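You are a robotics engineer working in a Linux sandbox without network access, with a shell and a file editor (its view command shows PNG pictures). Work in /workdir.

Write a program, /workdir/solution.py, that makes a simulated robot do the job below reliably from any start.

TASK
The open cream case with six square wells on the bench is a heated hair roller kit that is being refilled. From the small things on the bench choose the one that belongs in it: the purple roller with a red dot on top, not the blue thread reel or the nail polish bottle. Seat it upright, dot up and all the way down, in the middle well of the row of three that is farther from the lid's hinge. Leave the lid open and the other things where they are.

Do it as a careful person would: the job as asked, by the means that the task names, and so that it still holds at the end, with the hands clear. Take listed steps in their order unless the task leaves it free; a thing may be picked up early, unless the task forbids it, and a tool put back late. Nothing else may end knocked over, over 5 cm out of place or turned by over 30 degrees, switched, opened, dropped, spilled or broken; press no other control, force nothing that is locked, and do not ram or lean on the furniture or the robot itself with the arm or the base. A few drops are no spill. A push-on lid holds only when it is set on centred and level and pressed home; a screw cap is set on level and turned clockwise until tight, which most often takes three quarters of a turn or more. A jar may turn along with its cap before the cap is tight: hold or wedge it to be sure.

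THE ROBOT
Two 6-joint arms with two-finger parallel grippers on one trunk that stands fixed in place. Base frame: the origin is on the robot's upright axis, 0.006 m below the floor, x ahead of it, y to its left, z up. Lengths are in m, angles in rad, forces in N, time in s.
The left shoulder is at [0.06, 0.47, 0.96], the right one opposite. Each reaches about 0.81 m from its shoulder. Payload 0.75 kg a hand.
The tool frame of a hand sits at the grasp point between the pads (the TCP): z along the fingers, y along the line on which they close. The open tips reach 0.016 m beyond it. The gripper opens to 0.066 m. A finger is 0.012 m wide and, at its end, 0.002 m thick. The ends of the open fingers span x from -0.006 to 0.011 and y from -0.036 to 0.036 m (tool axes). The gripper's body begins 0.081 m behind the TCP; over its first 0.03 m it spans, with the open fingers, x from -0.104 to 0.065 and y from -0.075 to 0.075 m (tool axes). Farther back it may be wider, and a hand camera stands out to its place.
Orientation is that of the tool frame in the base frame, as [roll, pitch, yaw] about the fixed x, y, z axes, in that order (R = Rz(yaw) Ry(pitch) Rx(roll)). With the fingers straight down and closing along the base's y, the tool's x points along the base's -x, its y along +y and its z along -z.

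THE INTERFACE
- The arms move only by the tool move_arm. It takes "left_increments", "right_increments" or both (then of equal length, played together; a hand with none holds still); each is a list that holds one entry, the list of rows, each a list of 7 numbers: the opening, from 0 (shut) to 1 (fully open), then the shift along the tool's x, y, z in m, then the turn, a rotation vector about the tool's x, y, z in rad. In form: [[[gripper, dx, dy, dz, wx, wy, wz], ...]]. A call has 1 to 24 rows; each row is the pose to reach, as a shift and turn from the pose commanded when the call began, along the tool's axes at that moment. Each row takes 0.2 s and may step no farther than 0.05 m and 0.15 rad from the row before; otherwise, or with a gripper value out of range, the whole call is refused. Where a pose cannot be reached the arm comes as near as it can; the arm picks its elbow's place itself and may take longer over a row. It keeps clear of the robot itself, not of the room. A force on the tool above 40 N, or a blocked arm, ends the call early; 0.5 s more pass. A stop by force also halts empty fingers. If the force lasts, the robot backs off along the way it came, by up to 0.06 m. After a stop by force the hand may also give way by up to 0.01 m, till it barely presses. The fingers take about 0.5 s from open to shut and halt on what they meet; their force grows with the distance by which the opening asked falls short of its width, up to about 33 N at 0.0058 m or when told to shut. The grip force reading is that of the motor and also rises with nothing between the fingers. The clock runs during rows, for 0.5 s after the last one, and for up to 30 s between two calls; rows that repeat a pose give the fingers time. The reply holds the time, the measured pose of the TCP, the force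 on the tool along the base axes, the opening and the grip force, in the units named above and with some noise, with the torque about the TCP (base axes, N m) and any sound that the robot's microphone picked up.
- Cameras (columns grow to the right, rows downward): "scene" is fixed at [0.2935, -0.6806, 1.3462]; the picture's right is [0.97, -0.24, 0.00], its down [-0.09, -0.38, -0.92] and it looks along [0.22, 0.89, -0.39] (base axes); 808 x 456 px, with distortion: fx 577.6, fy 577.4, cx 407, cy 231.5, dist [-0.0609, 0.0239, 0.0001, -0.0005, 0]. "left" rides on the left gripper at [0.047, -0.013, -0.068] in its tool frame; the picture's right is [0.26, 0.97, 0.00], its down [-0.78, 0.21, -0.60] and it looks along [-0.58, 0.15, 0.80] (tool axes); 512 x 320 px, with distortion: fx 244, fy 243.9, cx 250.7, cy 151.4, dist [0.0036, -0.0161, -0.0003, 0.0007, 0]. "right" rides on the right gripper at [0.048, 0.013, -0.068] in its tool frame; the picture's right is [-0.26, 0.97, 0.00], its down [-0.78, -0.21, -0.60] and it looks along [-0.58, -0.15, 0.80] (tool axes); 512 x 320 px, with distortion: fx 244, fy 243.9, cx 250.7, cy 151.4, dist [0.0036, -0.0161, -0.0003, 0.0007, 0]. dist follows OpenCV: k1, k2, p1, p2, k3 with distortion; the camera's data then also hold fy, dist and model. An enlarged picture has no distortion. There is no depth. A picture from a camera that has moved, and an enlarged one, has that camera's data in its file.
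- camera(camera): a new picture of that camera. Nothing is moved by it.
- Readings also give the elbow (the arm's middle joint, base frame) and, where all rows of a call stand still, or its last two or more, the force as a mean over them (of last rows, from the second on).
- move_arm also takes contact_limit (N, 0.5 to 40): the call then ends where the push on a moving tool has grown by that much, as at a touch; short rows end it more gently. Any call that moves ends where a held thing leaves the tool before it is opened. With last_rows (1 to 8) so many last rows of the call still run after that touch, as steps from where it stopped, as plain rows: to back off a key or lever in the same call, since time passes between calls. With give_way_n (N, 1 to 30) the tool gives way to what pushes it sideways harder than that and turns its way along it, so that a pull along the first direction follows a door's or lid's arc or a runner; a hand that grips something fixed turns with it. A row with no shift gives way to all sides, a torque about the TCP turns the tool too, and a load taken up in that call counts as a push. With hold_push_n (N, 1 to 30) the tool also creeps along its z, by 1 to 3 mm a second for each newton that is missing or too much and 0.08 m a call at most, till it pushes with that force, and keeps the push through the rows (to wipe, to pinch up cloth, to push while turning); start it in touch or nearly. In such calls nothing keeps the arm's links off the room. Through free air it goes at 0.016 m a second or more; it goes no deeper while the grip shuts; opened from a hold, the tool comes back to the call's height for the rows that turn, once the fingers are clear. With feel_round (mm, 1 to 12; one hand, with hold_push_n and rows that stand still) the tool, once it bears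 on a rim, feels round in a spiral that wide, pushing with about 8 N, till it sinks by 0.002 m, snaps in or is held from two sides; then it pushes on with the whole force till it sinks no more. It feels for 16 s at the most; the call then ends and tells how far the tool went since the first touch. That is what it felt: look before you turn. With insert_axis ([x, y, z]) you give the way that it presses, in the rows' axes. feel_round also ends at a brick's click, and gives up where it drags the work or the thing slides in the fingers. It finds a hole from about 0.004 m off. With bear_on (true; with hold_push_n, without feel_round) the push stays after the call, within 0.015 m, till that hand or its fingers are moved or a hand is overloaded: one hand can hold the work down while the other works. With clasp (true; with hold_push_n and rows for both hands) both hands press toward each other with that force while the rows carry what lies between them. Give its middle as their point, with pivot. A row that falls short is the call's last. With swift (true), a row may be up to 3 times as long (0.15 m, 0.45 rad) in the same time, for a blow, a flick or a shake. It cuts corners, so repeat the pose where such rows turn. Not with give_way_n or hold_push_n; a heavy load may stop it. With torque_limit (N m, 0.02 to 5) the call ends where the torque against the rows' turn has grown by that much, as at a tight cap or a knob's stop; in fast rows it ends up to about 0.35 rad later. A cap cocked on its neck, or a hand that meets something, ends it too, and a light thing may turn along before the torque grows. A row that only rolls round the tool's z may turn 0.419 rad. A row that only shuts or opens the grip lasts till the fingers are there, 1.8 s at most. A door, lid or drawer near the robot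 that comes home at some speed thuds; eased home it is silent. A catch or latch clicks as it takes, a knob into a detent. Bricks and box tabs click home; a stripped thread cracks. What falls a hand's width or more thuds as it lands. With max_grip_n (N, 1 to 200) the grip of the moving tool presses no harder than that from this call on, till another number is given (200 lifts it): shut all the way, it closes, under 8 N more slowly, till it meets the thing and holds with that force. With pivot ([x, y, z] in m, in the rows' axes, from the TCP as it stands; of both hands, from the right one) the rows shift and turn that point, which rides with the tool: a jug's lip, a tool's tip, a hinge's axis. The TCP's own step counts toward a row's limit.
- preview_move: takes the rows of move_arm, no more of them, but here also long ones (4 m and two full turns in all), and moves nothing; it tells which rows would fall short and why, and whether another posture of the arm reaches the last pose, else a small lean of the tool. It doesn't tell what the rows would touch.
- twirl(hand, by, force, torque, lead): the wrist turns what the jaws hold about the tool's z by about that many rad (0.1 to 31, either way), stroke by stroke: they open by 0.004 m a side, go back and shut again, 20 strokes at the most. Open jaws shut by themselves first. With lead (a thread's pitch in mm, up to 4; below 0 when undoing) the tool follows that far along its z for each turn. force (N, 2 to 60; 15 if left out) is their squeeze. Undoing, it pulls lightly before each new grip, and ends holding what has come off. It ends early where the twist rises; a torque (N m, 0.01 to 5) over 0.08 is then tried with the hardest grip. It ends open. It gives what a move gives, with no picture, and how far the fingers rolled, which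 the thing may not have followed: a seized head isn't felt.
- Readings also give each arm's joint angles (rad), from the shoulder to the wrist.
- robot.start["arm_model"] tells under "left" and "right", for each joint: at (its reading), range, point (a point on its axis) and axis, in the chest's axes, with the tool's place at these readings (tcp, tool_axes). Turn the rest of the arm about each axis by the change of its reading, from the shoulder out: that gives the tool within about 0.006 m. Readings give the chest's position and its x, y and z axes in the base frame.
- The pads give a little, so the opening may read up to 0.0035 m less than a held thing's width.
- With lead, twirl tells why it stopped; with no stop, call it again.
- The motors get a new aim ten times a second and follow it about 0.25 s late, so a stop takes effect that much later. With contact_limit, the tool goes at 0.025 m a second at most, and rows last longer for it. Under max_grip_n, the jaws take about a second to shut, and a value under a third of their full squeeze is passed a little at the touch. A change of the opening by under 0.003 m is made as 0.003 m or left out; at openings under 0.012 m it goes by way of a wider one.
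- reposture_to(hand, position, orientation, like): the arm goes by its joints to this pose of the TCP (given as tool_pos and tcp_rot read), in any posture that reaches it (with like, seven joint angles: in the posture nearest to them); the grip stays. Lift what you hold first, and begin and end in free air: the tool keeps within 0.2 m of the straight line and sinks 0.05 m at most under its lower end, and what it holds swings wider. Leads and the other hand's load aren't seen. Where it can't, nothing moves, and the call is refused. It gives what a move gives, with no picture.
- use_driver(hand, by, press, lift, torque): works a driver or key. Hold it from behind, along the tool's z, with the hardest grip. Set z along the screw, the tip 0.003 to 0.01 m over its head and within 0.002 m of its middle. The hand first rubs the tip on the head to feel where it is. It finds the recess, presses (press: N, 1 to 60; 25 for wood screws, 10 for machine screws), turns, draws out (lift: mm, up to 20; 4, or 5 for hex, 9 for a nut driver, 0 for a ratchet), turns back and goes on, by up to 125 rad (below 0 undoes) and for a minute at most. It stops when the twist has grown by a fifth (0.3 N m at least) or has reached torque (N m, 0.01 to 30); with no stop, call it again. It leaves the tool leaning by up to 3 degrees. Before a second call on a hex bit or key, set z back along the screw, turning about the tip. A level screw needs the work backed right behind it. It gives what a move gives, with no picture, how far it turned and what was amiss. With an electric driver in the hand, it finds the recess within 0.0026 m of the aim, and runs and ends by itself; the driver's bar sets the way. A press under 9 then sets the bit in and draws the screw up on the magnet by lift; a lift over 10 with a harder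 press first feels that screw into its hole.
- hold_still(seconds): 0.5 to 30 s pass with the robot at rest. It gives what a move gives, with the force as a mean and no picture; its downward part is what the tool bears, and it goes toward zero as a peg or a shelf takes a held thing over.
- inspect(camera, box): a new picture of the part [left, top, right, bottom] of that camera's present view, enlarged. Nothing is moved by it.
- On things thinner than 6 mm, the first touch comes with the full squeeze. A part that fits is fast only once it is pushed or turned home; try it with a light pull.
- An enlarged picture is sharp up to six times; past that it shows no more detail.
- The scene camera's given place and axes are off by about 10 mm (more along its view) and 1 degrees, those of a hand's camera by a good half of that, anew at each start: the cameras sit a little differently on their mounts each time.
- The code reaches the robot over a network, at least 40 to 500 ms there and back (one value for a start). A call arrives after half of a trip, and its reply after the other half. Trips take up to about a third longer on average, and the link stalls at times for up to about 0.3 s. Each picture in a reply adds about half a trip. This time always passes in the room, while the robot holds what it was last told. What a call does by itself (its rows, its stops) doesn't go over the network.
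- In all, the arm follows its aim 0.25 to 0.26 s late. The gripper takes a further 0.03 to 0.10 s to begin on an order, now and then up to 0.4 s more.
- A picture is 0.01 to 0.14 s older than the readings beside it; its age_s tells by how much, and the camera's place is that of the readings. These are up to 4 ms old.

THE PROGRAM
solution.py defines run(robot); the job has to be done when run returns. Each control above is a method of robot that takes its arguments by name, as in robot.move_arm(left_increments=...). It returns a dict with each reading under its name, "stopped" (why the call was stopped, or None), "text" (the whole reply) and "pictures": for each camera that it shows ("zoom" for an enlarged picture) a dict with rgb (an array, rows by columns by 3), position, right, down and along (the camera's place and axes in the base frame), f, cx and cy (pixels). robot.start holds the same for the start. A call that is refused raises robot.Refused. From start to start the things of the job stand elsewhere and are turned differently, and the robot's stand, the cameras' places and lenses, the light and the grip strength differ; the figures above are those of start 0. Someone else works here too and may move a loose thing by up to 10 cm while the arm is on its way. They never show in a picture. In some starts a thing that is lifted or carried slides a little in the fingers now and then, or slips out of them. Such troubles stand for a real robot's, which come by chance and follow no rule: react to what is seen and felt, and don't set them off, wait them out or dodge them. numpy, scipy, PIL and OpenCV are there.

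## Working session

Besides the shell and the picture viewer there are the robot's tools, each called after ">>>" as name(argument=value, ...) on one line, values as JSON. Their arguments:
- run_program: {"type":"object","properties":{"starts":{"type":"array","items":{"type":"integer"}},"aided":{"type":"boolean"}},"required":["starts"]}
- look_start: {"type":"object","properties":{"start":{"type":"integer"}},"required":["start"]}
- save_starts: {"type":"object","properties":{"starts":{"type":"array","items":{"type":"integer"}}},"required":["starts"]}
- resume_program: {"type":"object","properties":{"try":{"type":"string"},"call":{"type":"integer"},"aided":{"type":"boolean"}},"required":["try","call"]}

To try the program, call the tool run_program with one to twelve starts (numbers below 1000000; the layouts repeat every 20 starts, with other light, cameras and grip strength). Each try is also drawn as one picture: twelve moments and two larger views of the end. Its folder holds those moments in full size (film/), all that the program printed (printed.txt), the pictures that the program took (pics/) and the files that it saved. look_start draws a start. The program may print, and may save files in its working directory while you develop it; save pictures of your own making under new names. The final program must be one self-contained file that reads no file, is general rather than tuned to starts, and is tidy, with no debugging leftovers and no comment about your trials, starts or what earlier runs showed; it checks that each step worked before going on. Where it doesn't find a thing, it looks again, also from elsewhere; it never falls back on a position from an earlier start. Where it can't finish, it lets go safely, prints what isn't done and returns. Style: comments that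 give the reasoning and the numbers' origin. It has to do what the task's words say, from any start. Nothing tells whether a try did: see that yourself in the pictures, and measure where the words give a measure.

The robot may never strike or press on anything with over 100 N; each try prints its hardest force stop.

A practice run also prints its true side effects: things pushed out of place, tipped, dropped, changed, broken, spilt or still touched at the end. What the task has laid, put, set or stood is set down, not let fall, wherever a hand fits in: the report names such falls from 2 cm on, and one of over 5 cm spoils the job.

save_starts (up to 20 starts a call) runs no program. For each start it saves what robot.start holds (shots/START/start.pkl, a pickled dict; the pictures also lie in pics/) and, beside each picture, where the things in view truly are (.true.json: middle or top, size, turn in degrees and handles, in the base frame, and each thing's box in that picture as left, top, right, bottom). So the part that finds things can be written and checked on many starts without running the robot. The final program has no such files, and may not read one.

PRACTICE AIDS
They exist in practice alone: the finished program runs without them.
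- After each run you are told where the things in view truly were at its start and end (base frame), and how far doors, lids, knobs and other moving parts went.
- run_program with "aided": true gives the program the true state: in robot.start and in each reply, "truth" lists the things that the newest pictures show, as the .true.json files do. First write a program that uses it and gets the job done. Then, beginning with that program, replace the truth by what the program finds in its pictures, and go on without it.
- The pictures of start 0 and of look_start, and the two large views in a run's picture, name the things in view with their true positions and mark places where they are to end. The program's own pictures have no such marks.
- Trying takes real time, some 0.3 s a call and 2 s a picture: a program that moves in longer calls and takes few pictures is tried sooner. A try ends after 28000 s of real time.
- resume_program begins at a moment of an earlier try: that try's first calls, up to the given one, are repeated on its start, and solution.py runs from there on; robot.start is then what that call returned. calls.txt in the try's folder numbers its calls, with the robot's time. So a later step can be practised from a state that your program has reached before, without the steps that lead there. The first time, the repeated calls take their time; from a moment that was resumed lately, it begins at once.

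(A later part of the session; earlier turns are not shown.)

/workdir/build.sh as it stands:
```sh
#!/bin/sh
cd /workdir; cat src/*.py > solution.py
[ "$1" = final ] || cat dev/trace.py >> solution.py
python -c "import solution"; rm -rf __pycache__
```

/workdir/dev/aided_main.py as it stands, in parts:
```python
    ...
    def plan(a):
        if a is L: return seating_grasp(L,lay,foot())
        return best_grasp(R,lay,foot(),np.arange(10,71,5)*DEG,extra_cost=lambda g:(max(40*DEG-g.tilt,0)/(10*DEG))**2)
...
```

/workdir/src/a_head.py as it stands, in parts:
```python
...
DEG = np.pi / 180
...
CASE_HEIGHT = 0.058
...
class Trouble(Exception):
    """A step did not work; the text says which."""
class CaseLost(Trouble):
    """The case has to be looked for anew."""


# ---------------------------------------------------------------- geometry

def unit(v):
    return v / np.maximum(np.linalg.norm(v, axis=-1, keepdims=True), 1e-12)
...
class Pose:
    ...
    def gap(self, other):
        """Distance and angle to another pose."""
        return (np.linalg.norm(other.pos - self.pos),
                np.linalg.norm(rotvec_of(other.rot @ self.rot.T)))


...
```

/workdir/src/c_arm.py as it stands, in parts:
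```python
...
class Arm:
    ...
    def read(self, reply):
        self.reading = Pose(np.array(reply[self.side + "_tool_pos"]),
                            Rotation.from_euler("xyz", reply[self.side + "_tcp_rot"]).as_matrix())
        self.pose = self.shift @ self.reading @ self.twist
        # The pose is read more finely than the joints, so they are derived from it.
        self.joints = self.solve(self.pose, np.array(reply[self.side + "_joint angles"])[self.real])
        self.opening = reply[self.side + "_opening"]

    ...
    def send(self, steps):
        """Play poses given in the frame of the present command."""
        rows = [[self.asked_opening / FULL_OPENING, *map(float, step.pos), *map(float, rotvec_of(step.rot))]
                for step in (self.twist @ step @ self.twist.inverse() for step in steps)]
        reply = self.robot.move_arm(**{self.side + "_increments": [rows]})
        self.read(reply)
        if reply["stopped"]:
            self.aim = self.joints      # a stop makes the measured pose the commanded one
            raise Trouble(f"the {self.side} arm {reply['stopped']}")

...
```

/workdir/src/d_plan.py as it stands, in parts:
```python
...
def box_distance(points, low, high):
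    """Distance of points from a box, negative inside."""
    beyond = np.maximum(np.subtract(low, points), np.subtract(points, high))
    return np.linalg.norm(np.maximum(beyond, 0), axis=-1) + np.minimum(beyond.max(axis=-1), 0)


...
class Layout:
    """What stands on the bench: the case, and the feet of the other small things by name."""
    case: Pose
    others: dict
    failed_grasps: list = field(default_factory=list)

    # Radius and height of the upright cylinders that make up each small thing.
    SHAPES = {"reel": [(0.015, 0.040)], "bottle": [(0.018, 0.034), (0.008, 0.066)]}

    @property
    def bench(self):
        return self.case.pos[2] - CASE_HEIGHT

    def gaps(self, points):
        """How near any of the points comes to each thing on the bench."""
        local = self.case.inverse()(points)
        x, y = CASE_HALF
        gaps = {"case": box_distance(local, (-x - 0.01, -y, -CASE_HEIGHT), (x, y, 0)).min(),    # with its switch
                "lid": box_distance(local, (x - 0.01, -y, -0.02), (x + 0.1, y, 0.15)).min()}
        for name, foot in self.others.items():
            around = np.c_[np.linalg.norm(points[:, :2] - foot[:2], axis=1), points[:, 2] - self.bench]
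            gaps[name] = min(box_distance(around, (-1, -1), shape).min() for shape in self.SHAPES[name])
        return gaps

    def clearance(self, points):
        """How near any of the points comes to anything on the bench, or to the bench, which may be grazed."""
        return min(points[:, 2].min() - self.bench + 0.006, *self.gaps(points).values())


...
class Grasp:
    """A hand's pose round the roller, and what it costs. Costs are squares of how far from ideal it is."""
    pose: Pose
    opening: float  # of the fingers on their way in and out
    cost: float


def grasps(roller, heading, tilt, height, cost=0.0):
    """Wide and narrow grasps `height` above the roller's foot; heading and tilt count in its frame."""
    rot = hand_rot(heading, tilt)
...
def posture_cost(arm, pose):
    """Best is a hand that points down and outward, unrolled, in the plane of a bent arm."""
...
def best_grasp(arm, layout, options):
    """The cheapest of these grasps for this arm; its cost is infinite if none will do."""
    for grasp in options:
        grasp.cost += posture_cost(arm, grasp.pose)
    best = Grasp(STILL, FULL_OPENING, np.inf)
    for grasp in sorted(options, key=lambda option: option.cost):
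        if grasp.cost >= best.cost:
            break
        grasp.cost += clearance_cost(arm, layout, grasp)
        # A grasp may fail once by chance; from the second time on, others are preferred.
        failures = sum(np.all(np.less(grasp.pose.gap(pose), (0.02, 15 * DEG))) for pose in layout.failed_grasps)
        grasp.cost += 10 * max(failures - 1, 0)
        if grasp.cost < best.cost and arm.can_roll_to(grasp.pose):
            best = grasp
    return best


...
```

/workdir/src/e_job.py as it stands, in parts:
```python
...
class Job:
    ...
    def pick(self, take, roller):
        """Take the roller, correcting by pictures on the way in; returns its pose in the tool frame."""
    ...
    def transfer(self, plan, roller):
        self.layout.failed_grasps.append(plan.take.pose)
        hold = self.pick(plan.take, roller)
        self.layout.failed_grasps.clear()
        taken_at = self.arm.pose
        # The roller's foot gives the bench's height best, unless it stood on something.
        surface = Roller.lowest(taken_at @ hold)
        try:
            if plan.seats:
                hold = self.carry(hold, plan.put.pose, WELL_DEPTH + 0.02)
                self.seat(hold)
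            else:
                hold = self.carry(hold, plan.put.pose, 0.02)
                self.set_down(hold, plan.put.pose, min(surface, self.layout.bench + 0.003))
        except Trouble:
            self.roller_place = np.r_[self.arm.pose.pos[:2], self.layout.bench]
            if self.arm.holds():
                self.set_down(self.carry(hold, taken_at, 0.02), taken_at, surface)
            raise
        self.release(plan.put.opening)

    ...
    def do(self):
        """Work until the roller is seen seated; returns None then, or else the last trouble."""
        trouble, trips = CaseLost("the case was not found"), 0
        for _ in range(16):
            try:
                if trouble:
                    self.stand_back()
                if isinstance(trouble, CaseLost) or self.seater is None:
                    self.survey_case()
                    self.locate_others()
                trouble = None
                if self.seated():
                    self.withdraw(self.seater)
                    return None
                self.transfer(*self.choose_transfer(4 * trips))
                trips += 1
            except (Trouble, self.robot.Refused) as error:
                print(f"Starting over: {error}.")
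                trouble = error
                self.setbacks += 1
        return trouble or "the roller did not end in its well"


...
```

```bash
cd /workdir && python - <<'E'
import re
def sub(f,a,b):
    s=open(f).read(); assert s.count(a)==1,(f,a,s.count(a)); open(f,'w').write(s.replace(a,b))
sub('src/a_head.py','''    """The case has to be looked for anew."""
''','''    """The case has to be looked for anew."""


class Blocked(Trouble):
    """An arm was stopped on its way."""
''')
sub('src/c_arm.py','''            raise Trouble(f"the {self.side} arm {reply['stopped']}")''','''            raise Blocked(f"the {self.side} arm {reply['stopped']}")''')
sub('src/d_plan.py','''    failed_grasps: list = field(default_factory=list)
''','''    failed_grasps: list = field(default_factory=list)
    blocked_grasps: list = field(default_factory=list)
''')
sub('src/d_plan.py','''                "lid": box_distance(local, (x - 0.01, -y, -0.02), (x + 0.1, y, 0.15)).min()}
''','''                "lid": box_distance(local, (x - 0.01, -y, -0.02), (x + 0.1, y, 0.15)).min(),
                # The bench to the left of the case belongs to the tall shoe polisher.
                "polisher": box_distance(local, (-x - 0.01, y + 0.05, -CASE_HEIGHT), (1, 1, 0.18)).min()}
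''')
sub('src/d_plan.py','''    for grasp in options:
        grasp.cost += posture_cost(arm, grasp.pose)
''','''    def alike(poses, angle):
        return sum(np.all(np.less(grasp.pose.gap(pose), (angle / 13, angle))) for pose in poses)

    for grasp in options:
        grasp.cost += posture_cost(arm, grasp.pose)
''')
sub('src/d_plan.py','''        # A grasp may fail once by chance; from the second time on, others are preferred.
        failures = sum(np.all(np.less(grasp.pose.gap(pose), (0.02, 15 * DEG))) for pose in layout.failed_grasps)
        grasp.cost += 10 * max(failures - 1, 0)
''','''        # A grasp may fail once by chance; from the second time on, others are preferred.
        grasp.cost += 10 * max(grasp.count_like(layout.failed_grasps, 0.02, 15 * DEG) - 1, 0)
        grasp.cost += 100 * grasp.count_like(layout.blocked_grasps, 0.05, 30 * DEG)
''')
sub('src/d_plan.py','''    def alike(poses, angle):
        return sum(np.all(np.less(grasp.pose.gap(pose), (angle / 13, angle))) for pose in poses)

''','')
sub('src/d_plan.py','''    opening: float  # of the fingers on their way in and out
    cost: float
''','''    opening: float  # of the fingers on their way in and out
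    cost: float

    def count_like(self, poses, distance, angle):
        return sum(np.all(np.less(self.pose.gap(pose), (distance, angle))) for pose in poses)
''')
sub('src/e_job.py','''        self.layout.failed_grasps.append(plan.take.pose)
        hold = self.pick(plan.take, roller)
        self.layout.failed_grasps.clear()
''','''        try:
            hold = self.pick(plan.take, roller)
        except Trouble as trouble:
            blocked = isinstance(trouble, Blocked)
            (self.layout.blocked_grasps if blocked else self.layout.failed_grasps).append(plan.take.pose)
            raise
        self.layout.failed_grasps.clear()
''')
E
grep -h "Starting over" runs/*/printed.txt | sed 's/[0-9.]\+/N/g' | sort | uniq -c | sort -rn
```

```text
     29 Starting over: the roller is no longer where it wasN
     10 Starting over: no hand can get at the rollerN
      9 Starting over: the left arm stopped in row N (left hand): the force on the tool passed its limit at N N (the readings are from after the stop); the commanded pose is now the measured oneN
      8 Starting over: the roller did not come down on the benchN
      6 Starting over: dropped on purpose at N/N
      4 Starting over: the right arm was stopped: stopped in row N (right hand): the held thing left the tool; the commanded pose is now the measured oneN
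      3 Starting over: the roller was not foundN
      3 Starting over: the right arm was stopped: stopped in row N (right hand): the force on the tool passed its limit at N N (the readings are from after the stop); the commanded pose is now the measured oneN
      3 Starting over: the left arm stopped in row N (left hand): the arm was blocked (hand on something outside); the commanded pose is now the measured oneN
      2 Starting over: the left arm was stopped: stopped in row N (left hand): the held thing left the tool; the commanded pose is now the measured oneN
      1 Starting over: the roller did not go down into the wellN
      1 Starting over: the left arm stopped in row N (left hand): the held thing left the tool; the commanded pose is now the measured oneN
```

```bash
cd /workdir && python - <<'E'
def sub(f,a,b):
    s=open(f).read(); assert s.count(a)==1,(f,a,s.count(a)); open(f,'w').write(s.replace(a,b))
sub('src/c_arm.py','''            raise Blocked(f"the {self.side} arm {reply['stopped']}")''','''            if "left the tool" in reply["stopped"]:
                raise Trouble("the roller slipped out of the fingers")
            raise Blocked(f"the {self.side} arm {reply['stopped']}")''')
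sub('src/e_job.py','''        trouble, trips = CaseLost("the case was not found"), 0
        for _ in range(16):
''','''        trouble, trips, bumps = CaseLost("the case was not found"), 0, 0
        while trips + self.setbacks < 16 and bumps < 4:
''')
sub('src/e_job.py','''                self.setbacks += 1
''','''                self.setbacks += 1
                bumps += isinstance(error, Blocked)
''')
E
./build.sh; cd dev; python plantest.py | cut -c1-150
```

```text
0 r  [sw-4 t40 h46 o66 s472 c2.2] -> [-135  -42] [sw0 t40 h46 o56 s548 c14.8] [None, 17.0] lift 2 2 2 2 3 5 6 6 5 3 2 2 0.3 2.5 0.4s
1 l SEAT [sw-15 t45 h46 o56 s556 c10.9] -> [-31   0] [sw0 t45 h90 o66 s457 c2.8] [13.7, 14.2] lift 7 7 7 7 7 7 7 7 7 7 7 7 7 7 1.4 4.6 0.5s
2 r  [sw-1 t35 h38 o66 s537 c0.1] -> [ -53 -207] [sw0 t35 h38 o66 s448 c15.5] [None, 15.6] lift 2 2 2 2 2 2 2 2 2 1.8 1.4 0.3s
3 l SEAT [sw25 t35 h46 o56 s559 c8.0] -> [-31   0] [sw0 t35 h90 o66 s509 c0.8] [8.8, 20.3] lift 7 7 7 7 7 7 7 7 7 7 7 1.0 4.2 0.4s
4 r  [sw-3 t30 h46 o66 s547 c0.7] -> [-123 -167] [sw20 t30 h46 o66 s496 c17.7] [None, 18.4] lift 2 2 2 2 2 2 2 2 2 0.7 1.8 0.3s
5 r  [sw3 t55 h38 o66 s562 c2.3] -> [-133  -23] [sw0 t55 h38 o66 s522 c17.9] [None, 20.2] lift 2 2 2 2 3 5 5 5 5 6 6 5 3 2 1.1 1.2 0.5s
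6 l SEAT [sw-21 t25 h46 o66 s529 c1.1] -> [-31   0] [sw0 t25 h90 o66 s508 c0.7] [1.8, 18.1] lift 7 7 7 7 7 7 7 7 7 7 7 7 7 1.5 4.5 0.5s
7 l SEAT [sw-29 t40 h46 o66 s562 c5.3] -> [-31   0] [sw0 t40 h90 o66 s470 c1.2] [6.5, 13.0] lift 7 7 7 7 7 7 7 7 7 7 7 7 1.3 4.4 0.4s
8 r  [sw-4 t30 h38 o66 s548 c0.0] -> [ -59 -198] [sw20 t30 h38 o66 s529 c16.5] [None, 16.6] lift 2 2 2 2 2 1.3 1.9 0.2s
9 r  [sw-1 t30 h46 o66 s555 c1.1] -> [-141 -165] [sw20 t30 h46 o66 s482 c15.0] [17.8, 16.1] lift 2 2 2 2 2 2 2 2 1.2 2.8 0.3s
10 r  [sw-4 t40 h38 o66 s550 c0.3] -> [-139  -41] [sw0 t40 h38 o66 s495 c17.9] [None, 18.2] lift 2 2 2 2 2 2 2 2 2 3 3 5 6 6 5 3 1.4 1.3 0.6s
11 r  [sw6 t55 h46 o66 s563 c3.4] -> [-138  -40] [sw0 t55 h46 o66 s450 c21.0] [None, 24.4] lift 2 2 2 2 2 2 2 2 2 3 5 5 5 6 5 3 2 1.1 1.4 0.6s
12 l SEAT [sw5 t50 h46 o66 s562 c2.9] -> [-31   0] [sw0 t50 h90 o66 s399 c6.3] [9.3, 12.5] lift 7 7 7 7 7 7 7 7 7 7 7 7 7 2.1 1.9 0.5s
13 r  [sw-2 t30 h38 o66 s522 c0.0] -> [-142  -53] [sw0 t30 h38 o66 s527 c17.0] [None, 17.0] lift 2 2 2 2 2 2 2 3 5 6 5 3 2 0.5 1.7 0.5s
14 l SEAT [sw-28 t35 h54 o66 s569 c12.8] -> [-31   0] [sw0 t35 h98 o66 s498 c0.0] [12.8, 13.9] lift 7 7 7 7 7 7 7 7 7 7 1.2 4.3 0.4s
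15 r  [sw-2 t60 h46 o66 s568 c5.1] -> [-136  -38] [sw0 t60 h46 o66 s486 c20.8] [None, 25.9] lift 2 2 2 2 2 2 2 3 5 5 6 6 6 5 3 2 0.8 1.2 0.6s
16 l SEAT [sw-17 t45 h46 o56 s546 c5.4] -> [-31   0] [sw0 t45 h90 o66 s451 c2.9] [8.3, 13.2] lift 7 7 7 7 7 7 7 7 7 7 7 7 7 1.5 4.6 0.5s
17 r  [sw8 t25 h46 o66 s541 c0.9] -> [-112 -159] [sw20 t25 h46 o66 s503 c14.3] [18.2, 15.1] lift 2 2 2 2 2 0.9 3.2 0.2s
18 l SEAT [sw32 t45 h46 o56 s554 c7.9] -> [-30   0] [sw0 t45 h90 o66 s475 c0.8] [8.7, 14.0] lift 7 7 7 7 7 7 7 7 7 7 7 1.1 4.2 0.4s
19 r  [sw-18 t15 h38 o66 s471 c0.7] -> [-107 -168] [sw20 t15 h38 o66 s500 c15.0] [31.1, 15.7] lift 2 2 2 2 2 2 1.1 3.6 0.2s
```

>>> run_program(starts=[44,47,50,51,56,57,58,62,66,72,73,74])

```text
start 44: the program ran to its end; ended at 663 s after 445 calls; force stops 0; side effects: none; picture: runs/011_start44/film.png
truly, at the start (base frame, m): hair roller middle [0.595, -0.127, 0.884], turned -43.0 degrees; roller set front middle well top [0.572, 0.095, 0.896], turned -90.0 degrees; thread reel middle [0.442, -0.015, 0.872], turned -180.0 degrees; roller set switch middle [0.53, 0.035, 0.878], turned to -0.0 degrees (shut 0.0, open 16.0); lid middle [0.443, -0.125, 0.903], turned -180.0 degrees; nail polish bottle middle [0.443, -0.125, 0.869], turned -180.0 degrees; heated roller set middle [0.602, 0.095, 0.881], turned -90.0 degrees; polishing brush middle [0.622, 0.31, 0.977], turned to 0.0 degrees (shut 0.0, open 360.0); shoe polisher switch middle [0.544, 0.435, 0.952], turned to -0.0 degrees (shut 0.0, open 16.0)
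truly, at the end (base frame, m): hair roller middle [0.573, 0.093, 0.928], turned 15.0 degrees; roller set front middle well top [0.572, 0.095, 0.896], turned -90.0 degrees; heated roller set middle [0.602, 0.095, 0.881], turned -90.0 degrees; roller set switch middle [0.53, 0.035, 0.878], turned to -0.0 degrees (shut 0.0, open 16.0); heated roller set lid middle [0.725, 0.095, 0.983], turned to 92.3 degrees (shut 0.0, open 100.0); polishing brush middle [0.622, 0.31, 0.977], turned to 0.0 degrees (shut 0.0, open 360.0); thread reel middle [0.442, -0.015, 0.872], turned -180.0 degrees; lid middle [0.443, -0.125, 0.903], turned -180.0 degrees; heated roller set cord middle [0.737, 0.028, 0.863]; nail polish bottle middle [0.443, -0.125, 0.869], turned -180.0 degrees; heated roller set plug middle [0.789, 0.105, 0.869], turned -32.0 degrees; shoe polisher middle [0.621, 0.38, 0.969], turned -90.0 degrees; shoe duster middle [0.57, -0.262, 0.855], its own corners [[0.699, -0.187, 0.857], [0.442, -0.196, 0.855], [0.443, -0.328, 0.856], [0.699, -0.319, 0.857]], 100% lying open; locker three door middle [0.62, 0.079, 1.436], turned to 0.0 degrees (shut 0.0, open 88.0)
truly, parts that move: roller set switch turns from 0 (shut) to 16 (open) degrees: -0 at the start, -0 to -0 on the way, -0 at the end; polishing brush turns from 0 (shut) to 360 (open) degrees: 0 at the start, 0 to 0 on the way, 0 at the end; shoe polisher switch turns from 0 (shut) to 16 (open) degrees: -0 at the start, -0 to -0 on the way, -0 at the end; heated roller set lid turns from 0 (shut) to 100 (open) degrees: 91.4 at the start, 91.4 to 92.3 on the way, 92.3 at the end; valet bench left top drawer slides from 0 (shut) to 320 (open) mm: 0 at the start, 0 to 0 on the way, 0 at the end; locker three door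 turns from 0 (shut) to 88 (open) degrees: 0 at the start, 0 to 0 on the way, 0 at the end; locker two door turns from 0 (shut) to 88 (open) degrees: 0 at the start, 0 to 0 on the way, 0 at the end
Not done: the roller is not seated in its well (the roller did not end in its well).

start 47: the program ran to its end; ended at 68 s after 37 calls; force stops 0; side effects: none; picture: runs/011_start47/film.png
truly, at the start (base frame, m): hair roller middle [0.476, -0.051, 0.874], turned -110.0 degrees; roller set front middle well top [0.526, 0.119, 0.886], turned -91.0 degrees; thread reel middle [0.395, 0.01, 0.862], turned 179.0 degrees; roller set switch middle [0.483, 0.059, 0.868], turned to -0.0 degrees (shut 0.0, open 16.0); heated roller set middle [0.556, 0.119, 0.871], turned -91.0 degrees; polishing brush middle [0.578, 0.333, 0.967], turned to 0.0 degrees (shut 0.0, open 360.0); lid middle [0.394, -0.1, 0.893], turned 179.0 degrees; nail polish bottle middle [0.394, -0.1, 0.859], turned 179.0 degrees; heated roller set lid middle [0.68, 0.117, 0.972], turned to 93.4 degrees (shut 0.0, open 100.0); shoe polisher middle [0.579, 0.403, 0.959], turned -91.0 degrees
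truly, at the end (base frame, m): hair roller middle [0.527, 0.118, 0.918], turned -77.0 degrees; roller set front middle well top [0.526, 0.119, 0.886], turned -91.0 degrees; lid middle [0.394, -0.1, 0.893], turned 179.0 degrees; nail polish bottle middle [0.394, -0.1, 0.859], turned 179.0 degrees; shoe polisher switch middle [0.502, 0.459, 0.942], turned to -0.0 degrees (shut 0.0, open 16.0); polishing brush middle [0.578, 0.333, 0.967], turned to 0.0 degrees (shut 0.0, open 360.0); shoe duster middle [0.52, -0.238, 0.845], its own corners [[0.65, -0.165, 0.847], [0.393, -0.17, 0.845], [0.392, -0.302, 0.846], [0.649, -0.297, 0.847]], 100% lying open; thread reel middle [0.395, 0.01, 0.862], turned 179.0 degrees; shoe polisher middle [0.579, 0.403, 0.959], turned -91.0 degrees; roller set switch middle [0.483, 0.059, 0.868], turned to -0.0 degrees (shut 0.0, open 16.0); heated roller set middle [0.556, 0.119, 0.871], turned -91.0 degrees; heated roller set lid middle [0.68, 0.117, 0.972], turned to 93.5 degrees (shut 0.0, open 100.0)
truly, parts that move: roller set switch turns from 0 (shut) to 16 (open) degrees: -0 at the start, -0 to -0 on the way, -0 at the end; polishing brush turns from 0 (shut) to 360 (open) degrees: 0 at the start, 0 to 0 on the way, 0 at the end; heated roller set lid turns from 0 (shut) to 100 (open) degrees: 93.4 at the start, 93.4 to 93.5 on the way, 93.5 at the end; locker three door turns from 0 (shut) to 88 (open) degrees: 0 at the start, 0 to 0 on the way, 0 at the end; shoe polisher switch turns from 0 (shut) to 16 (open) degrees: -0 at the start, -0 to -0 on the way, -0 at the end
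The roller is seated in the front middle well.

start 50: the program ran to its end; ended at 609 s after 429 calls; force stops 0; side effects: none; picture: runs/011_start50/film.png
truly, at the start (base frame, m): hair roller middle [0.622, -0.095, 0.873], turned -131.0 degrees; roller set front middle well top [0.51, 0.091, 0.885], turned -88.0 degrees; lid middle [0.39, -0.134, 0.891], turned -178.0 degrees; nail polish bottle middle [0.39, -0.134, 0.858], turned -178.0 degrees; thread reel middle [0.385, -0.024, 0.861], turned -178.0 degrees; roller set switch middle [0.471, 0.029, 0.867], turned to -0.0 degrees (shut 0.0, open 16.0); heated roller set middle [0.541, 0.092, 0.87], turned -88.0 degrees; polishing brush middle [0.552, 0.308, 0.966], turned to 0.0 degrees (shut 0.0, open 360.0); shoe duster middle [0.522, -0.266, 0.844], its own corners [[0.648, -0.186, 0.846], [0.392, -0.204, 0.844], [0.397, -0.336, 0.844], [0.653, -0.318, 0.846]], 100% lying open; shoe polisher switch middle [0.47, 0.43, 0.941], turned to -0.0 degrees (shut 0.0, open 16.0); heated roller set lid middle [0.669, 0.097, 0.967], turned to 97.3 degrees (shut 0.0, open 100.0); shoe polisher middle [0.55, 0.378, 0.958], turned -88.0 degrees
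truly, at the end (base frame, m): hair roller middle [0.512, 0.09, 0.917], turned -125.0 degrees; roller set front middle well top [0.51, 0.091, 0.885], turned -88.0 degrees; heated roller set middle [0.541, 0.092, 0.87], turned -88.0 degrees; roller set switch middle [0.471, 0.029, 0.867], turned to -0.0 degrees (shut 0.0, open 16.0); heated roller set lid middle [0.67, 0.097, 0.966], turned to 98.3 degrees (shut 0.0, open 100.0); polishing brush middle [0.552, 0.308, 0.966], turned to 0.0 degrees (shut 0.0, open 360.0); lid middle [0.39, -0.134, 0.891], turned -178.0 degrees; thread reel middle [0.385, -0.024, 0.861], turned -178.0 degrees; nail polish bottle middle [0.39, -0.134, 0.858], turned -178.0 degrees; heated roller set cord middle [0.677, 0.016, 0.852]; shoe polisher switch middle [0.47, 0.43, 0.941], turned to -0.0 degrees (shut 0.0, open 16.0); shoe duster middle [0.522, -0.266, 0.844], its own corners [[0.648, -0.186, 0.846], [0.392, -0.204, 0.844], [0.397, -0.336, 0.844], [0.653, -0.318, 0.846]], 100% lying open; shoe polisher middle [0.55, 0.378, 0.958], turned -88.0 degrees; heated roller set plug middle [0.78, 0.045, 0.858], turned -27.0 degrees; locker three door middle [0.559, 0.077, 1.425], turned to 0.0 degrees (shut 0.0, open 88.0)
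truly, parts that move: roller set switch turns from 0 (shut) to 16 (open) degrees: -0 at the start, -0 to -0 on the way, -0 at the end; polishing brush turns from 0 (shut) to 360 (open) degrees: 0 at the start, 0 to 0 on the way, 0 at the end; shoe polisher switch turns from 0 (shut) to 16 (open) degrees: -0 at the start, -0 to -0 on the way, -0 at the end; heated roller set lid turns from 0 (shut) to 100 (open) degrees: 97.3 at the start, 97.3 to 98.3 on the way, 98.3 at the end; valet bench left top drawer slides from 0 (shut) to 320 (open) mm: 0 at the start, 0 to 0 on the way, 0 at the end; locker four door turns from 0 (shut) to 88 (open) degrees: 0 at the start, 0 to 0 on the way, 0 at the end; locker three door turns from 0 (shut) to 88 (open) degrees: 0 at the start, 0 to 0 on the way, 0 at the end
Starting over: the roller is no longer where it was.
Not done: the roller is not seated in its well (the roller did not end in its well).

start 51: the program ran to its end; ended at 692 s after 471 calls; force stops 0; side effects: none; picture: runs/011_start51/film.png
truly, at the start (base frame, m): hair roller middle [0.664, -0.065, 0.884], turned -13.0 degrees; roller set front middle well top [0.509, 0.086, 0.896], turned -86.0 degrees; lid middle [0.395, -0.142, 0.902], turned -176.0 degrees; nail polish bottle middle [0.395, -0.142, 0.869], turned -176.0 degrees; thread reel middle [0.387, -0.033, 0.872], turned -176.0 degrees; roller set switch middle [0.471, 0.023, 0.878], turned to -0.0 degrees (shut 0.0, open 16.0); heated roller set middle [0.54, 0.088, 0.881], turned -86.0 degrees; polishing brush middle [0.545, 0.304, 0.977], turned to 0.0 degrees (shut 0.0, open 360.0); shoe polisher switch middle [0.46, 0.423, 0.952], turned to -0.0 degrees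 (shut 0.0, open 16.0); shoe duster middle [0.531, -0.27, 0.855], its own corners [[0.655, -0.188, 0.857], [0.399, -0.213, 0.855], [0.407, -0.344, 0.855], [0.663, -0.319, 0.857]], 100% lying open; heated roller set lid middle [0.664, 0.096, 0.981], turned to 93.9 degrees (shut 0.0, open 100.0); shoe polisher middle [0.541, 0.374, 0.968], turned -86.0 degrees
truly, at the end (base frame, m): hair roller middle [0.511, 0.084, 0.928], turned -27.0 degrees; roller set front middle well top [0.509, 0.086, 0.896], turned -86.0 degrees; heated roller set middle [0.54, 0.088, 0.881], turned -86.0 degrees; roller set switch middle [0.471, 0.023, 0.878], turned to -0.0 degrees (shut 0.0, open 16.0); heated roller set lid middle [0.665, 0.096, 0.98], turned to 94.9 degrees (shut 0.0, open 100.0); polishing brush middle [0.545, 0.304, 0.977], turned to 0.0 degrees (shut 0.0, open 360.0); thread reel middle [0.387, -0.033, 0.872], turned -176.0 degrees; lid middle [0.395, -0.142, 0.902], turned -176.0 degrees; nail polish bottle middle [0.395, -0.142, 0.869], turned -176.0 degrees; heated roller set cord middle [0.677, 0.015, 0.862]; shoe polisher switch middle [0.46, 0.423, 0.952], turned to -0.0 degrees (shut 0.0, open 16.0); shoe polisher middle [0.541, 0.374, 0.968], turned -86.0 degrees; heated roller set plug middle [0.775, 0.052, 0.869], turned -17.0 degrees; shoe duster middle [0.531, -0.27, 0.855], its own corners [[0.655, -0.188, 0.857], [0.399, -0.213, 0.855], [0.407, -0.344, 0.855], [0.663, -0.319, 0.857]], 100% lying open; locker three door middle [0.559, 0.073, 1.435], turned to 0.0 degrees (shut 0.0, open 88.0)
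truly, parts that move: roller set switch turns from 0 (shut) to 16 (open) degrees: -0 at the start, -0 to -0 on the way, -0 at the end; polishing brush turns from 0 (shut) to 360 (open) degrees: 0 at the start, 0 to 0 on the way, 0 at the end; shoe polisher switch turns from 0 (shut) to 16 (open) degrees: -0 at the start, -0 to -0 on the way, -0 at the end; heated roller set lid turns from 0 (shut) to 100 (open) degrees: 93.9 at the start, 93.9 to 94.9 on the way, 94.9 at the end; valet bench left top drawer slides from 0 (shut) to 320 (open) mm: 0 at the start, 0 to 0 on the way, 0 at the end; locker three door turns from 0 (shut) to 88 (open) degrees: 0 at the start, 0 to 0 on the way, 0 at the end; locker two door turns from 0 (shut) to 88 (open) degrees: 0 at the start, 0 to 0 on the way, 0 at the end
Not done: the roller is not seated in its well (the roller did not end in its well).

start 56: the program ran to its end; ended at 73 s after 42 calls; force stops 0; side effects: none; picture: runs/011_start56/film.png
truly, at the start (base frame, m): hair roller middle [0.465, -0.073, 0.874], turned -162.0 degrees; roller set front middle well top [0.529, 0.128, 0.886], turned -88.0 degrees; lid middle [0.405, -0.096, 0.892], turned -178.0 degrees; nail polish bottle middle [0.405, -0.096, 0.859], turned -178.0 degrees; thread reel middle [0.402, 0.014, 0.862], turned -178.0 degrees; roller set switch middle [0.488, 0.066, 0.868], turned to -0.0 degrees (shut 0.0, open 16.0); heated roller set middle [0.559, 0.128, 0.871], turned -88.0 degrees; polishing brush middle [0.573, 0.344, 0.967], turned to 0.0 degrees (shut 0.0, open 360.0); heated roller set lid middle [0.683, 0.132, 0.972], turned to 93.0 degrees (shut 0.0, open 100.0); shoe duster middle [0.536,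 -0.229, 0.845], its own corners [[0.663, -0.151, 0.847], [0.407, -0.166, 0.845], [0.41, -0.298, 0.845], [0.667, -0.283, 0.847]], 100% lying open; shoe polisher middle [0.571, 0.414, 0.959], turned -88.0 degrees; locker three door middle [0.577, 0.113, 1.425], turned to 0.0 degrees (shut 0.0, open 88.0); heated roller set cord middle [0.696, 0.062, 0.852]
truly, at the end (base frame, m): hair roller middle [0.53, 0.126, 0.918], turned -128.0 degrees; roller set front middle well top [0.529, 0.128, 0.886], turned -88.0 degrees; lid middle [0.405, -0.096, 0.892], turned -178.0 degrees; shoe polisher switch middle [0.492, 0.467, 0.942], turned to -0.0 degrees (shut 0.0, open 16.0); polishing brush middle [0.573, 0.344, 0.967], turned to 0.0 degrees (shut 0.0, open 360.0); nail polish bottle middle [0.405, -0.096, 0.859], turned -178.0 degrees; shoe polisher middle [0.571, 0.414, 0.959], turned -88.0 degrees; roller set switch middle [0.488, 0.066, 0.868], turned to -0.0 degrees (shut 0.0, open 16.0); shoe duster middle [0.536, -0.229, 0.845], its own corners [[0.663, -0.151, 0.847], [0.407, -0.166, 0.845], [0.41, -0.298, 0.845], [0.667, -0.283, 0.847]], 100% lying open; thread reel middle [0.402, 0.014, 0.862], turned -178.0 degrees; heated roller set middle [0.559, 0.128, 0.871], turned -88.0 degrees; heated roller set lid middle [0.683, 0.132, 0.972], turned to 93.0 degrees (shut 0.0, open 100.0)
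truly, parts that move: roller set switch turns from 0 (shut) to 16 (open) degrees: -0 at the start, -0 to -0 on the way, -0 at the end; polishing brush turns from 0 (shut) to 360 (open) degrees: 0 at the start, 0 to 0 on the way, 0 at the end; heated roller set lid turns from 0 (shut) to 100 (open) degrees: 93 at the start, 93 to 93 on the way, 93 at the end; locker three door turns from 0 (shut) to 88 (open) degrees: 0 at the start, 0 to 0 on the way, 0 at the end; valet bench left top drawer slides from 0 (shut) to 320 (open) mm: 0 at the start, 0 to 0 on the way, 0 at the end; shoe polisher switch turns from 0 (shut) to 16 (open) degrees: -0 at the start, -0 to -0 on the way, -0 at the end
The roller is seated in the front middle well.

start 57: the program ran to its end; ended at 101 s after 62 calls; force stops 0; side effects: none; picture: runs/011_start57/film.png
truly, at the start (base frame, m): hair roller middle [0.515, -0.063, 0.884], turned 35.0 degrees; roller set front middle well top [0.555, 0.087, 0.896], turned -97.0 degrees; lid middle [0.4, -0.116, 0.902], turned 173.0 degrees; nail polish bottle middle [0.4, -0.116, 0.869], turned 173.0 degrees; thread reel middle [0.413, -0.007, 0.872], turned 173.0 degrees; roller set switch middle [0.506, 0.033, 0.877], turned to -0.0 degrees (shut 0.0, open 16.0); shoe duster middle [0.51, -0.267, 0.855], its own corners [[0.647, -0.208, 0.856], [0.391, -0.186, 0.855], [0.375, -0.317, 0.855], [0.631, -0.339, 0.857]], 100% lying open; heated roller set middle [0.585, 0.083, 0.881], turned -97.0 degrees; polishing brush middle [0.631, 0.295, 0.977], turned to 0.0 degrees (shut 0.0, open 360.0)
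truly, at the end (base frame, m): hair roller middle [0.555, 0.086, 0.928], turned 85.0 degrees; roller set front middle well top [0.555, 0.087, 0.896], turned -97.0 degrees; lid middle [0.4, -0.116, 0.902], turned 173.0 degrees; nail polish bottle middle [0.4, -0.116, 0.869], turned 173.0 degrees; shoe polisher switch middle [0.569, 0.428, 0.951], turned to -0.0 degrees (shut 0.0, open 16.0); shoe duster middle [0.51, -0.267, 0.855], its own corners [[0.647, -0.208, 0.856], [0.391, -0.186, 0.855], [0.375, -0.317, 0.855], [0.631, -0.339, 0.857]], 100% lying open; polishing brush middle [0.631, 0.295, 0.977], turned to 0.0 degrees (shut 0.0, open 360.0); thread reel middle [0.413, -0.007, 0.872], turned 173.0 degrees; shoe polisher middle [0.639, 0.364, 0.968], turned -97.0 degrees; roller set switch middle [0.506, 0.033, 0.877], turned to -0.0 degrees (shut 0.0, open 16.0); heated roller set middle [0.585, 0.083, 0.881], turned -97.0 degrees
truly, parts that move: roller set switch turns from 0 (shut) to 16 (open) degrees: -0 at the start, -0 to -0 on the way, -0 at the end; polishing brush turns from 0 (shut) to 360 (open) degrees: 0 at the start, 0 to 0 on the way, 0 at the end; heated roller set lid turns from 0 (shut) to 100 (open) degrees: 100 at the start, 100 to 100 on the way, 100 at the end; shoe polisher switch turns from 0 (shut) to 16 (open) degrees: -0 at the start, -0 to -0 on the way, -0 at the end
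The roller is seated in the front middle well.

start 58: the program ran to its end; ended at 86 s after 41 calls; force stops 0; side effects: none; picture: runs/011_start58/film.png
truly, at the start (base frame, m): hair roller middle [0.469, -0.053, 0.889], turned -81.0 degrees; roller set front middle well top [0.532, 0.099, 0.901], turned -95.0 degrees; lid middle [0.385, -0.11, 0.907], turned 175.0 degrees; nail polish bottle middle [0.385, -0.11, 0.874], turned 175.0 degrees; thread reel middle [0.394, 0.0, 0.877], turned 175.0 degrees; roller set switch middle [0.486, 0.042, 0.882], turned to -0.0 degrees (shut 0.0, open 16.0); heated roller set middle [0.563, 0.096, 0.886], turned -95.0 degrees; polishing brush middle [0.6, 0.309, 0.982], turned to 0.0 degrees (shut 0.0, open 360.0); shoe duster middle [0.501, -0.257, 0.86], its own corners [[0.636, -0.193, 0.861], [0.379, -0.18, 0.859], [0.369, -0.312, 0.86], [0.625, -0.324, 0.862]], 100% lying open; heated roller set lid middle [0.681, 0.087, 0.99], turned to 89.0 degrees (shut 0.0, open 100.0); shoe polisher middle [0.605, 0.379, 0.973], turned -95.0 degrees
truly, at the end (base frame, m): hair roller middle [0.532, 0.099, 0.933], turned -109.0 degrees; roller set front middle well top [0.532, 0.099, 0.901], turned -95.0 degrees; lid middle [0.385, -0.11, 0.907], turned 175.0 degrees; nail polish bottle middle [0.385, -0.11, 0.874], turned 175.0 degrees; polishing brush middle [0.6, 0.309, 0.982], turned to 0.0 degrees (shut 0.0, open 360.0); shoe duster middle [0.501, -0.257, 0.86], its own corners [[0.636, -0.193, 0.861], [0.379, -0.18, 0.859], [0.369, -0.312, 0.86], [0.625, -0.324, 0.862]], 100% lying open; thread reel middle [0.394, 0.0, 0.877], turned 175.0 degrees; shoe polisher middle [0.605, 0.379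, 0.973], turned -95.0 degrees; roller set switch middle [0.486, 0.042, 0.882], turned to -0.0 degrees (shut 0.0, open 16.0); heated roller set middle [0.563, 0.096, 0.886], turned -95.0 degrees; heated roller set lid middle [0.681, 0.087, 0.99], turned to 89.1 degrees (shut 0.0, open 100.0)
truly, parts that move: roller set switch turns from 0 (shut) to 16 (open) degrees: -0 at the start, -0 to -0 on the way, -0 at the end; polishing brush turns from 0 (shut) to 360 (open) degrees: 0 at the start, 0 to 0 on the way, 0 at the end; heated roller set lid turns from 0 (shut) to 100 (open) degrees: 89 at the start, 89 to 89.1 on the way, 89.1 at the end; locker three door turns from 0 (shut) to 88 (open) degrees: 0 at the start, 0 to 0 on the way, 0 at the end; shoe polisher switch turns from 0 (shut) to 16 (open) degrees: -0 at the start, -0 to -0 on the way, -0 at the end
The roller is seated in the front middle well.

start 62: the program ran to its end; ended at 601 s after 371 calls; force stops 0; side effects: none; picture: runs/011_start62/film.png
truly, at the start (base frame, m): hair roller middle [0.615, -0.139, 0.873], turned 8.0 degrees; roller set front middle well top [0.505, 0.104, 0.885], turned -91.0 degrees; thread reel middle [0.373, -0.003, 0.861], turned 179.0 degrees; roller set switch middle [0.461, 0.045, 0.867], turned to -0.0 degrees (shut 0.0, open 16.0); lid middle [0.37, -0.113, 0.891], turned 179.0 degrees; nail polish bottle middle [0.37, -0.113, 0.858], turned 179.0 degrees; heated roller set middle [0.535, 0.104, 0.87], turned -91.0 degrees; polishing brush middle [0.56, 0.318, 0.966], turned to 0.0 degrees (shut 0.0, open 360.0); heated roller set lid middle [0.654, 0.101, 0.974], turned to 89.5 degrees (shut 0.0, open 100.0); shoe polisher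 switch middle [0.486, 0.445, 0.941], turned to -0.0 degrees (shut 0.0, open 16.0)
truly, at the end (base frame, m): hair roller middle [0.507, 0.103, 0.917], turned 3.0 degrees; roller set front middle well top [0.505, 0.104, 0.885], turned -91.0 degrees; heated roller set middle [0.535, 0.104, 0.87], turned -91.0 degrees; roller set switch middle [0.461, 0.045, 0.867], turned to -0.0 degrees (shut 0.0, open 16.0); heated roller set lid middle [0.655, 0.101, 0.973], turned to 90.4 degrees (shut 0.0, open 100.0); polishing brush middle [0.56, 0.318, 0.966], turned to 0.0 degrees (shut 0.0, open 360.0); thread reel middle [0.373, -0.003, 0.861], turned 179.0 degrees; lid middle [0.37, -0.113, 0.891], turned 179.0 degrees; nail polish bottle middle [0.37, -0.113, 0.858], turned 179.0 degrees; heated roller set cord middle [0.667, 0.021, 0.851]; shoe duster middle [0.495, -0.252, 0.844], its own corners [[0.626, -0.181, 0.846], [0.368, -0.183, 0.844], [0.365, -0.315, 0.844], [0.622, -0.312, 0.846]], 100% lying open; shoe polisher switch middle [0.486, 0.445, 0.941], turned to -0.0 degrees (shut 0.0, open 16.0); heated roller set plug middle [0.761, 0.064, 0.858], turned -66.0 degrees; shoe polisher middle [0.562, 0.388, 0.957], turned -91.0 degrees
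truly, parts that move: roller set switch turns from 0 (shut) to 16 (open) degrees: -0 at the start, -0 to -0 on the way, -0 at the end; polishing brush turns from 0 (shut) to 360 (open) degrees: 0 at the start, 0 to 0 on the way, 0 at the end; heated roller set lid turns from 0 (shut) to 100 (open) degrees: 89.5 at the start, 89.5 to 90.4 on the way, 90.4 at the end; shoe polisher switch turns from 0 (shut) to 16 (open) degrees: -0 at the start, -0 to -0 on the way, -0 at the end; valet bench left top drawer slides from 0 (shut) to 320 (open) mm: 0 at the start, 0 to 0 on the way, 0 at the end
Starting over: the roller is no longer where it was.
Starting over: the roller slipped out of the fingers.
Not done: the roller is not seated in its well (the roller did not end in its well).

start 66: the program ran to its end; ended at 100 s after 50 calls; force stops 0; side effects: none; picture: runs/011_start66/film.png
truly, at the start (base frame, m): hair roller middle [0.449, 0.021, 0.882], turned 90.0 degrees; roller set front middle well top [0.558, 0.202, 0.894], turned -85.0 degrees; lid middle [0.45, -0.029, 0.901], turned -175.0 degrees; nail polish bottle middle [0.45, -0.029, 0.867], turned -175.0 degrees; thread reel middle [0.44, 0.08, 0.87], turned -175.0 degrees; roller set switch middle [0.522, 0.138, 0.876], turned to -0.0 degrees (shut 0.0, open 16.0); heated roller set middle [0.589, 0.205, 0.879], turned -85.0 degrees; polishing brush middle [0.588, 0.421, 0.975], turned to 0.0 degrees (shut 0.0, open 360.0); heated roller set lid middle [0.706, 0.216, 0.983], turned to 89.0 degrees (shut 0.0, open 100.0); shoe duster middle [0.59, -0.153, 0.853], its own corners [[0.712, -0.067, 0.855], [0.457, -0.099, 0.853], [0.469, -0.231, 0.854], [0.724, -0.198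, 0.855]], 100% lying open; shoe polisher middle [0.581, 0.491, 0.967], turned -85.0 degrees; locker three door middle [0.608, 0.191, 1.434], turned to 0.0 degrees (shut 0.0, open 88.0); heated roller set cord middle [0.729, 0.148, 0.86]
truly, at the end (base frame, m): hair roller middle [0.559, 0.201, 0.926], turned 126.0 degrees; roller set front middle well top [0.558, 0.202, 0.894], turned -85.0 degrees; polishing brush middle [0.588, 0.421, 0.975], turned to 0.0 degrees (shut 0.0, open 360.0); shoe polisher switch middle [0.499, 0.538, 0.95], turned to -0.0 degrees (shut 0.0, open 16.0); lid middle [0.45, -0.029, 0.901], turned -175.0 degrees; roller set switch middle [0.522, 0.138, 0.876], turned to -0.0 degrees (shut 0.0, open 16.0); shoe polisher middle [0.581, 0.491, 0.967], turned -85.0 degrees; thread reel middle [0.44, 0.08, 0.87], turned -175.0 degrees; heated roller set middle [0.589, 0.205, 0.879], turned -85.0 degrees; nail polish bottle middle [0.45, -0.029, 0.867], turned -175.0 degrees; heated roller set lid middle [0.706, 0.216, 0.983], turned to 89.0 degrees (shut 0.0, open 100.0); shoe duster middle [0.59, -0.153, 0.853], its own corners [[0.712, -0.067, 0.855], [0.457, -0.099, 0.853], [0.469, -0.231, 0.854], [0.724, -0.198, 0.855]], 100% lying open
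truly, parts that move: roller set switch turns from 0 (shut) to 16 (open) degrees: -0 at the start, -0 to -0 on the way, -0 at the end; polishing brush turns from 0 (shut) to 360 (open) degrees: 0 at the start, 0 to 0 on the way, 0 at the end; heated roller set lid turns from 0 (shut) to 100 (open) degrees: 89 at the start, 89 to 89 on the way, 89 at the end; locker three door turns from 0 (shut) to 88 (open) degrees: 0 at the start, 0 to 0 on the way, 0 at the end; shoe polisher switch turns from 0 (shut) to 16 (open) degrees: -0 at the start, -0 to -0 on the way, -0 at the end
The roller is seated in the front middle well.

start 72: the program ran to its end; ended at 647 s after 418 calls; force stops 0; side effects: none; picture: runs/011_start72/film.png
truly, at the start (base frame, m): hair roller middle [0.567, -0.031, 0.892], turned 126.0 degrees; roller set front middle well top [0.502, 0.167, 0.904], turned -84.0 degrees; thread reel middle [0.385, 0.044, 0.88], turned -174.0 degrees; roller set switch middle [0.467, 0.103, 0.886], turned to -0.0 degrees (shut 0.0, open 16.0); polishing brush middle [0.53, 0.386, 0.985], turned to 0.0 degrees (shut 0.0, open 360.0); heated roller set middle [0.533, 0.17, 0.889], turned -84.0 degrees; lid middle [0.397, -0.065, 0.91], turned -174.0 degrees; heated roller set lid middle [0.65, 0.183, 0.993], turned to 88.8 degrees (shut 0.0, open 100.0); nail polish bottle middle [0.397, -0.065, 0.877], turned -174.0 degrees; shoe polisher middle [0.522, 0.456, 0.976], turned -84.0 degrees
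truly, at the end (base frame, m): hair roller middle [0.504, 0.166, 0.936], turned 84.0 degrees; roller set front middle well top [0.502, 0.167, 0.904], turned -84.0 degrees; heated roller set middle [0.533, 0.17, 0.889], turned -84.0 degrees; roller set switch middle [0.467, 0.103, 0.886], turned to -0.0 degrees (shut 0.0, open 16.0); heated roller set lid middle [0.652, 0.183, 0.992], turned to 90.1 degrees (shut 0.0, open 100.0); polishing brush middle [0.53, 0.386, 0.985], turned to 0.0 degrees (shut 0.0, open 360.0); thread reel middle [0.385, 0.044, 0.88], turned -174.0 degrees; lid middle [0.397, -0.065, 0.91], turned -174.0 degrees; heated roller set cord middle [0.674, 0.115, 0.87]; nail polish bottle middle [0.397, -0.065, 0.877], turned -174.0 degrees; heated roller set plug middle [0.728, 0.192, 0.877], turned 9.0 degrees; shoe polisher switch middle [0.44, 0.502, 0.96], turned to -0.0 degrees (shut 0.0, open 16.0); shoe polisher middle [0.522, 0.456, 0.976], turned -84.0 degrees; shoe duster middle [0.538, -0.188, 0.863], its own corners [[0.659, -0.1, 0.865], [0.404, -0.135, 0.863], [0.418, -0.267, 0.863], [0.672, -0.231, 0.865]], 100% lying open
truly, parts that move: roller set switch turns from 0 (shut) to 16 (open) degrees: -0 at the start, -0 to -0 on the way, -0 at the end; polishing brush turns from 0 (shut) to 360 (open) degrees: 0 at the start, 0 to 0 on the way, 0 at the end; heated roller set lid turns from 0 (shut) to 100 (open) degrees: 88.8 at the start, 88.8 to 90.1 on the way, 90.1 at the end; valet bench left top drawer slides from 0 (shut) to 320 (open) mm: 0 at the start, 0 to 0 on the way, 0 at the end; shoe polisher switch turns from 0 (shut) to 16 (open) degrees: -0 at the start, -0 to -0 on the way, -0 at the end
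Not done: the roller is not seated in its well (the roller did not end in its well).

start 73: the program ran to its end; ended at 177 s after 99 calls; force stops 0; side effects: none; picture: runs/011_start73/film.png
truly, at the start (base frame, m): hair roller middle [0.582, -0.15, 0.881], turned -167.0 degrees; roller set front middle well top [0.567, 0.051, 0.893], turned -96.0 degrees; thread reel middle [0.426, -0.044, 0.869], turned 174.0 degrees; lid middle [0.414, -0.153, 0.899], turned 174.0 degrees; roller set switch middle [0.518, -0.004, 0.875], turned to -0.0 degrees (shut 0.0, open 16.0); nail polish bottle middle [0.414, -0.153, 0.866], turned 174.0 degrees; heated roller set middle [0.597, 0.047, 0.878], turned -96.0 degrees; polishing brush middle [0.641, 0.259, 0.974], turned to 0.0 degrees (shut 0.0, open 360.0)
truly, at the end (base frame, m): hair roller middle [0.568, 0.051, 0.925], turned -125.0 degrees; roller set front middle well top [0.567, 0.051, 0.893], turned -96.0 degrees; lid middle [0.414, -0.153, 0.899], turned 174.0 degrees; nail polish bottle middle [0.414, -0.153, 0.866], turned 174.0 degrees; shoe polisher switch middle [0.578, 0.392, 0.949], turned to -0.0 degrees (shut 0.0, open 16.0); shoe duster middle [0.525, -0.303, 0.852], its own corners [[0.662, -0.244, 0.854], [0.405, -0.223, 0.852], [0.39, -0.355, 0.853], [0.647, -0.375, 0.854]], 100% lying open; thread reel middle [0.426, -0.044, 0.869], turned 174.0 degrees; polishing brush middle [0.641, 0.259, 0.974], turned to 0.0 degrees (shut 0.0, open 360.0); shoe polisher middle [0.649, 0.328, 0.966], turned -96.0 degrees; roller set switch middle [0.518, -0.004, 0.875], turned to -0.0 degrees (shut 0.0, open 16.0); heated roller set middle [0.597, 0.047, 0.878], turned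 -96.0 degrees
truly, parts that move: roller set switch turns from 0 (shut) to 16 (open) degrees: -0 at the start, -0 to -0 on the way, -0 at the end; polishing brush turns from 0 (shut) to 360 (open) degrees: 0 at the start, 0 to 0 on the way, 0 at the end; heated roller set lid turns from 0 (shut) to 100 (open) degrees: 96.6 at the start, 96.6 to 96.7 on the way, 96.7 at the end; valet bench left top drawer slides from 0 (shut) to 320 (open) mm: 0 at the start, 0 to 0 on the way, 0 at the end; shoe polisher switch turns from 0 (shut) to 16 (open) degrees: -0 at the start, -0 to -0 on the way, -0 at the end
The roller is seated in the front middle well.

start 74: the program ran to its end; ended at 116 s after 71 calls; force stops 0; side effects: none; picture: runs/011_start74/film.png
truly, at the start (base frame, m): hair roller middle [0.463, -0.049, 0.89], turned -179.0 degrees; roller set front middle well top [0.512, 0.095, 0.902], turned -93.0 degrees; thread reel middle [0.377, -0.008, 0.878], turned 177.0 degrees; roller set switch middle [0.467, 0.037, 0.884], turned to -0.0 degrees (shut 0.0, open 16.0); lid middle [0.372, -0.118, 0.908], turned 177.0 degrees; nail polish bottle middle [0.372, -0.118, 0.875], turned 177.0 degrees; heated roller set middle [0.542, 0.094, 0.887], turned -93.0 degrees; polishing brush middle [0.572, 0.308, 0.983], turned to 0.0 degrees (shut 0.0, open 360.0); heated roller set lid middle [0.664, 0.088, 0.989], turned to 92.2 degrees (shut 0.0, open 100.0); shoe polisher switch middle [0.501, 0.436, 0.958], turned to -0.0 degrees (shut 0.0, open 16.0)
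truly, at the end (base frame, m): hair roller middle [0.514, 0.095, 0.934], turned -153.0 degrees; roller set front middle well top [0.512, 0.095, 0.902], turned -93.0 degrees; lid middle [0.372, -0.118, 0.908], turned 177.0 degrees; nail polish bottle middle [0.372, -0.118, 0.875], turned 177.0 degrees; shoe polisher switch middle [0.501, 0.436, 0.958], turned to -0.0 degrees (shut 0.0, open 16.0); polishing brush middle [0.572, 0.308, 0.983], turned to 0.0 degrees (shut 0.0, open 360.0); shoe duster middle [0.492, -0.261, 0.861], its own corners [[0.625, -0.193, 0.863], [0.368, -0.188, 0.861], [0.361, -0.32, 0.861], [0.618, -0.324, 0.863]], 100% lying open; thread reel middle [0.377, -0.008, 0.878], turned 177.0 degrees; shoe polisher middle [0.576, 0.378, 0.975], turned -93.0 degrees; roller set switch middle [0.467, 0.037, 0.884], turned to -0.0 degrees (shut 0.0, open 16.0); heated roller set middle [0.542, 0.094, 0.887], turned -93.0 degrees; heated roller set lid middle [0.664, 0.088, 0.988], turned to 92.3 degrees (shut 0.0, open 100.0)
truly, parts that move: roller set switch turns from 0 (shut) to 16 (open) degrees: -0 at the start, -0 to -0 on the way, -0 at the end; polishing brush turns from 0 (shut) to 360 (open) degrees: 0 at the start, 0 to 0 on the way, 0 at the end; heated roller set lid turns from 0 (shut) to 100 (open) degrees: 92.2 at the start, 92.2 to 92.3 on the way, 92.3 at the end; shoe polisher switch turns from 0 (shut) to 16 (open) degrees: -0 at the start, -0 to -0 on the way, -0 at the end; valet bench left top drawer slides from 0 (shut) to 320 (open) mm: 0 at the start, 0 to 0 on the way, 0 at the end
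The roller is seated in the front middle well.
```

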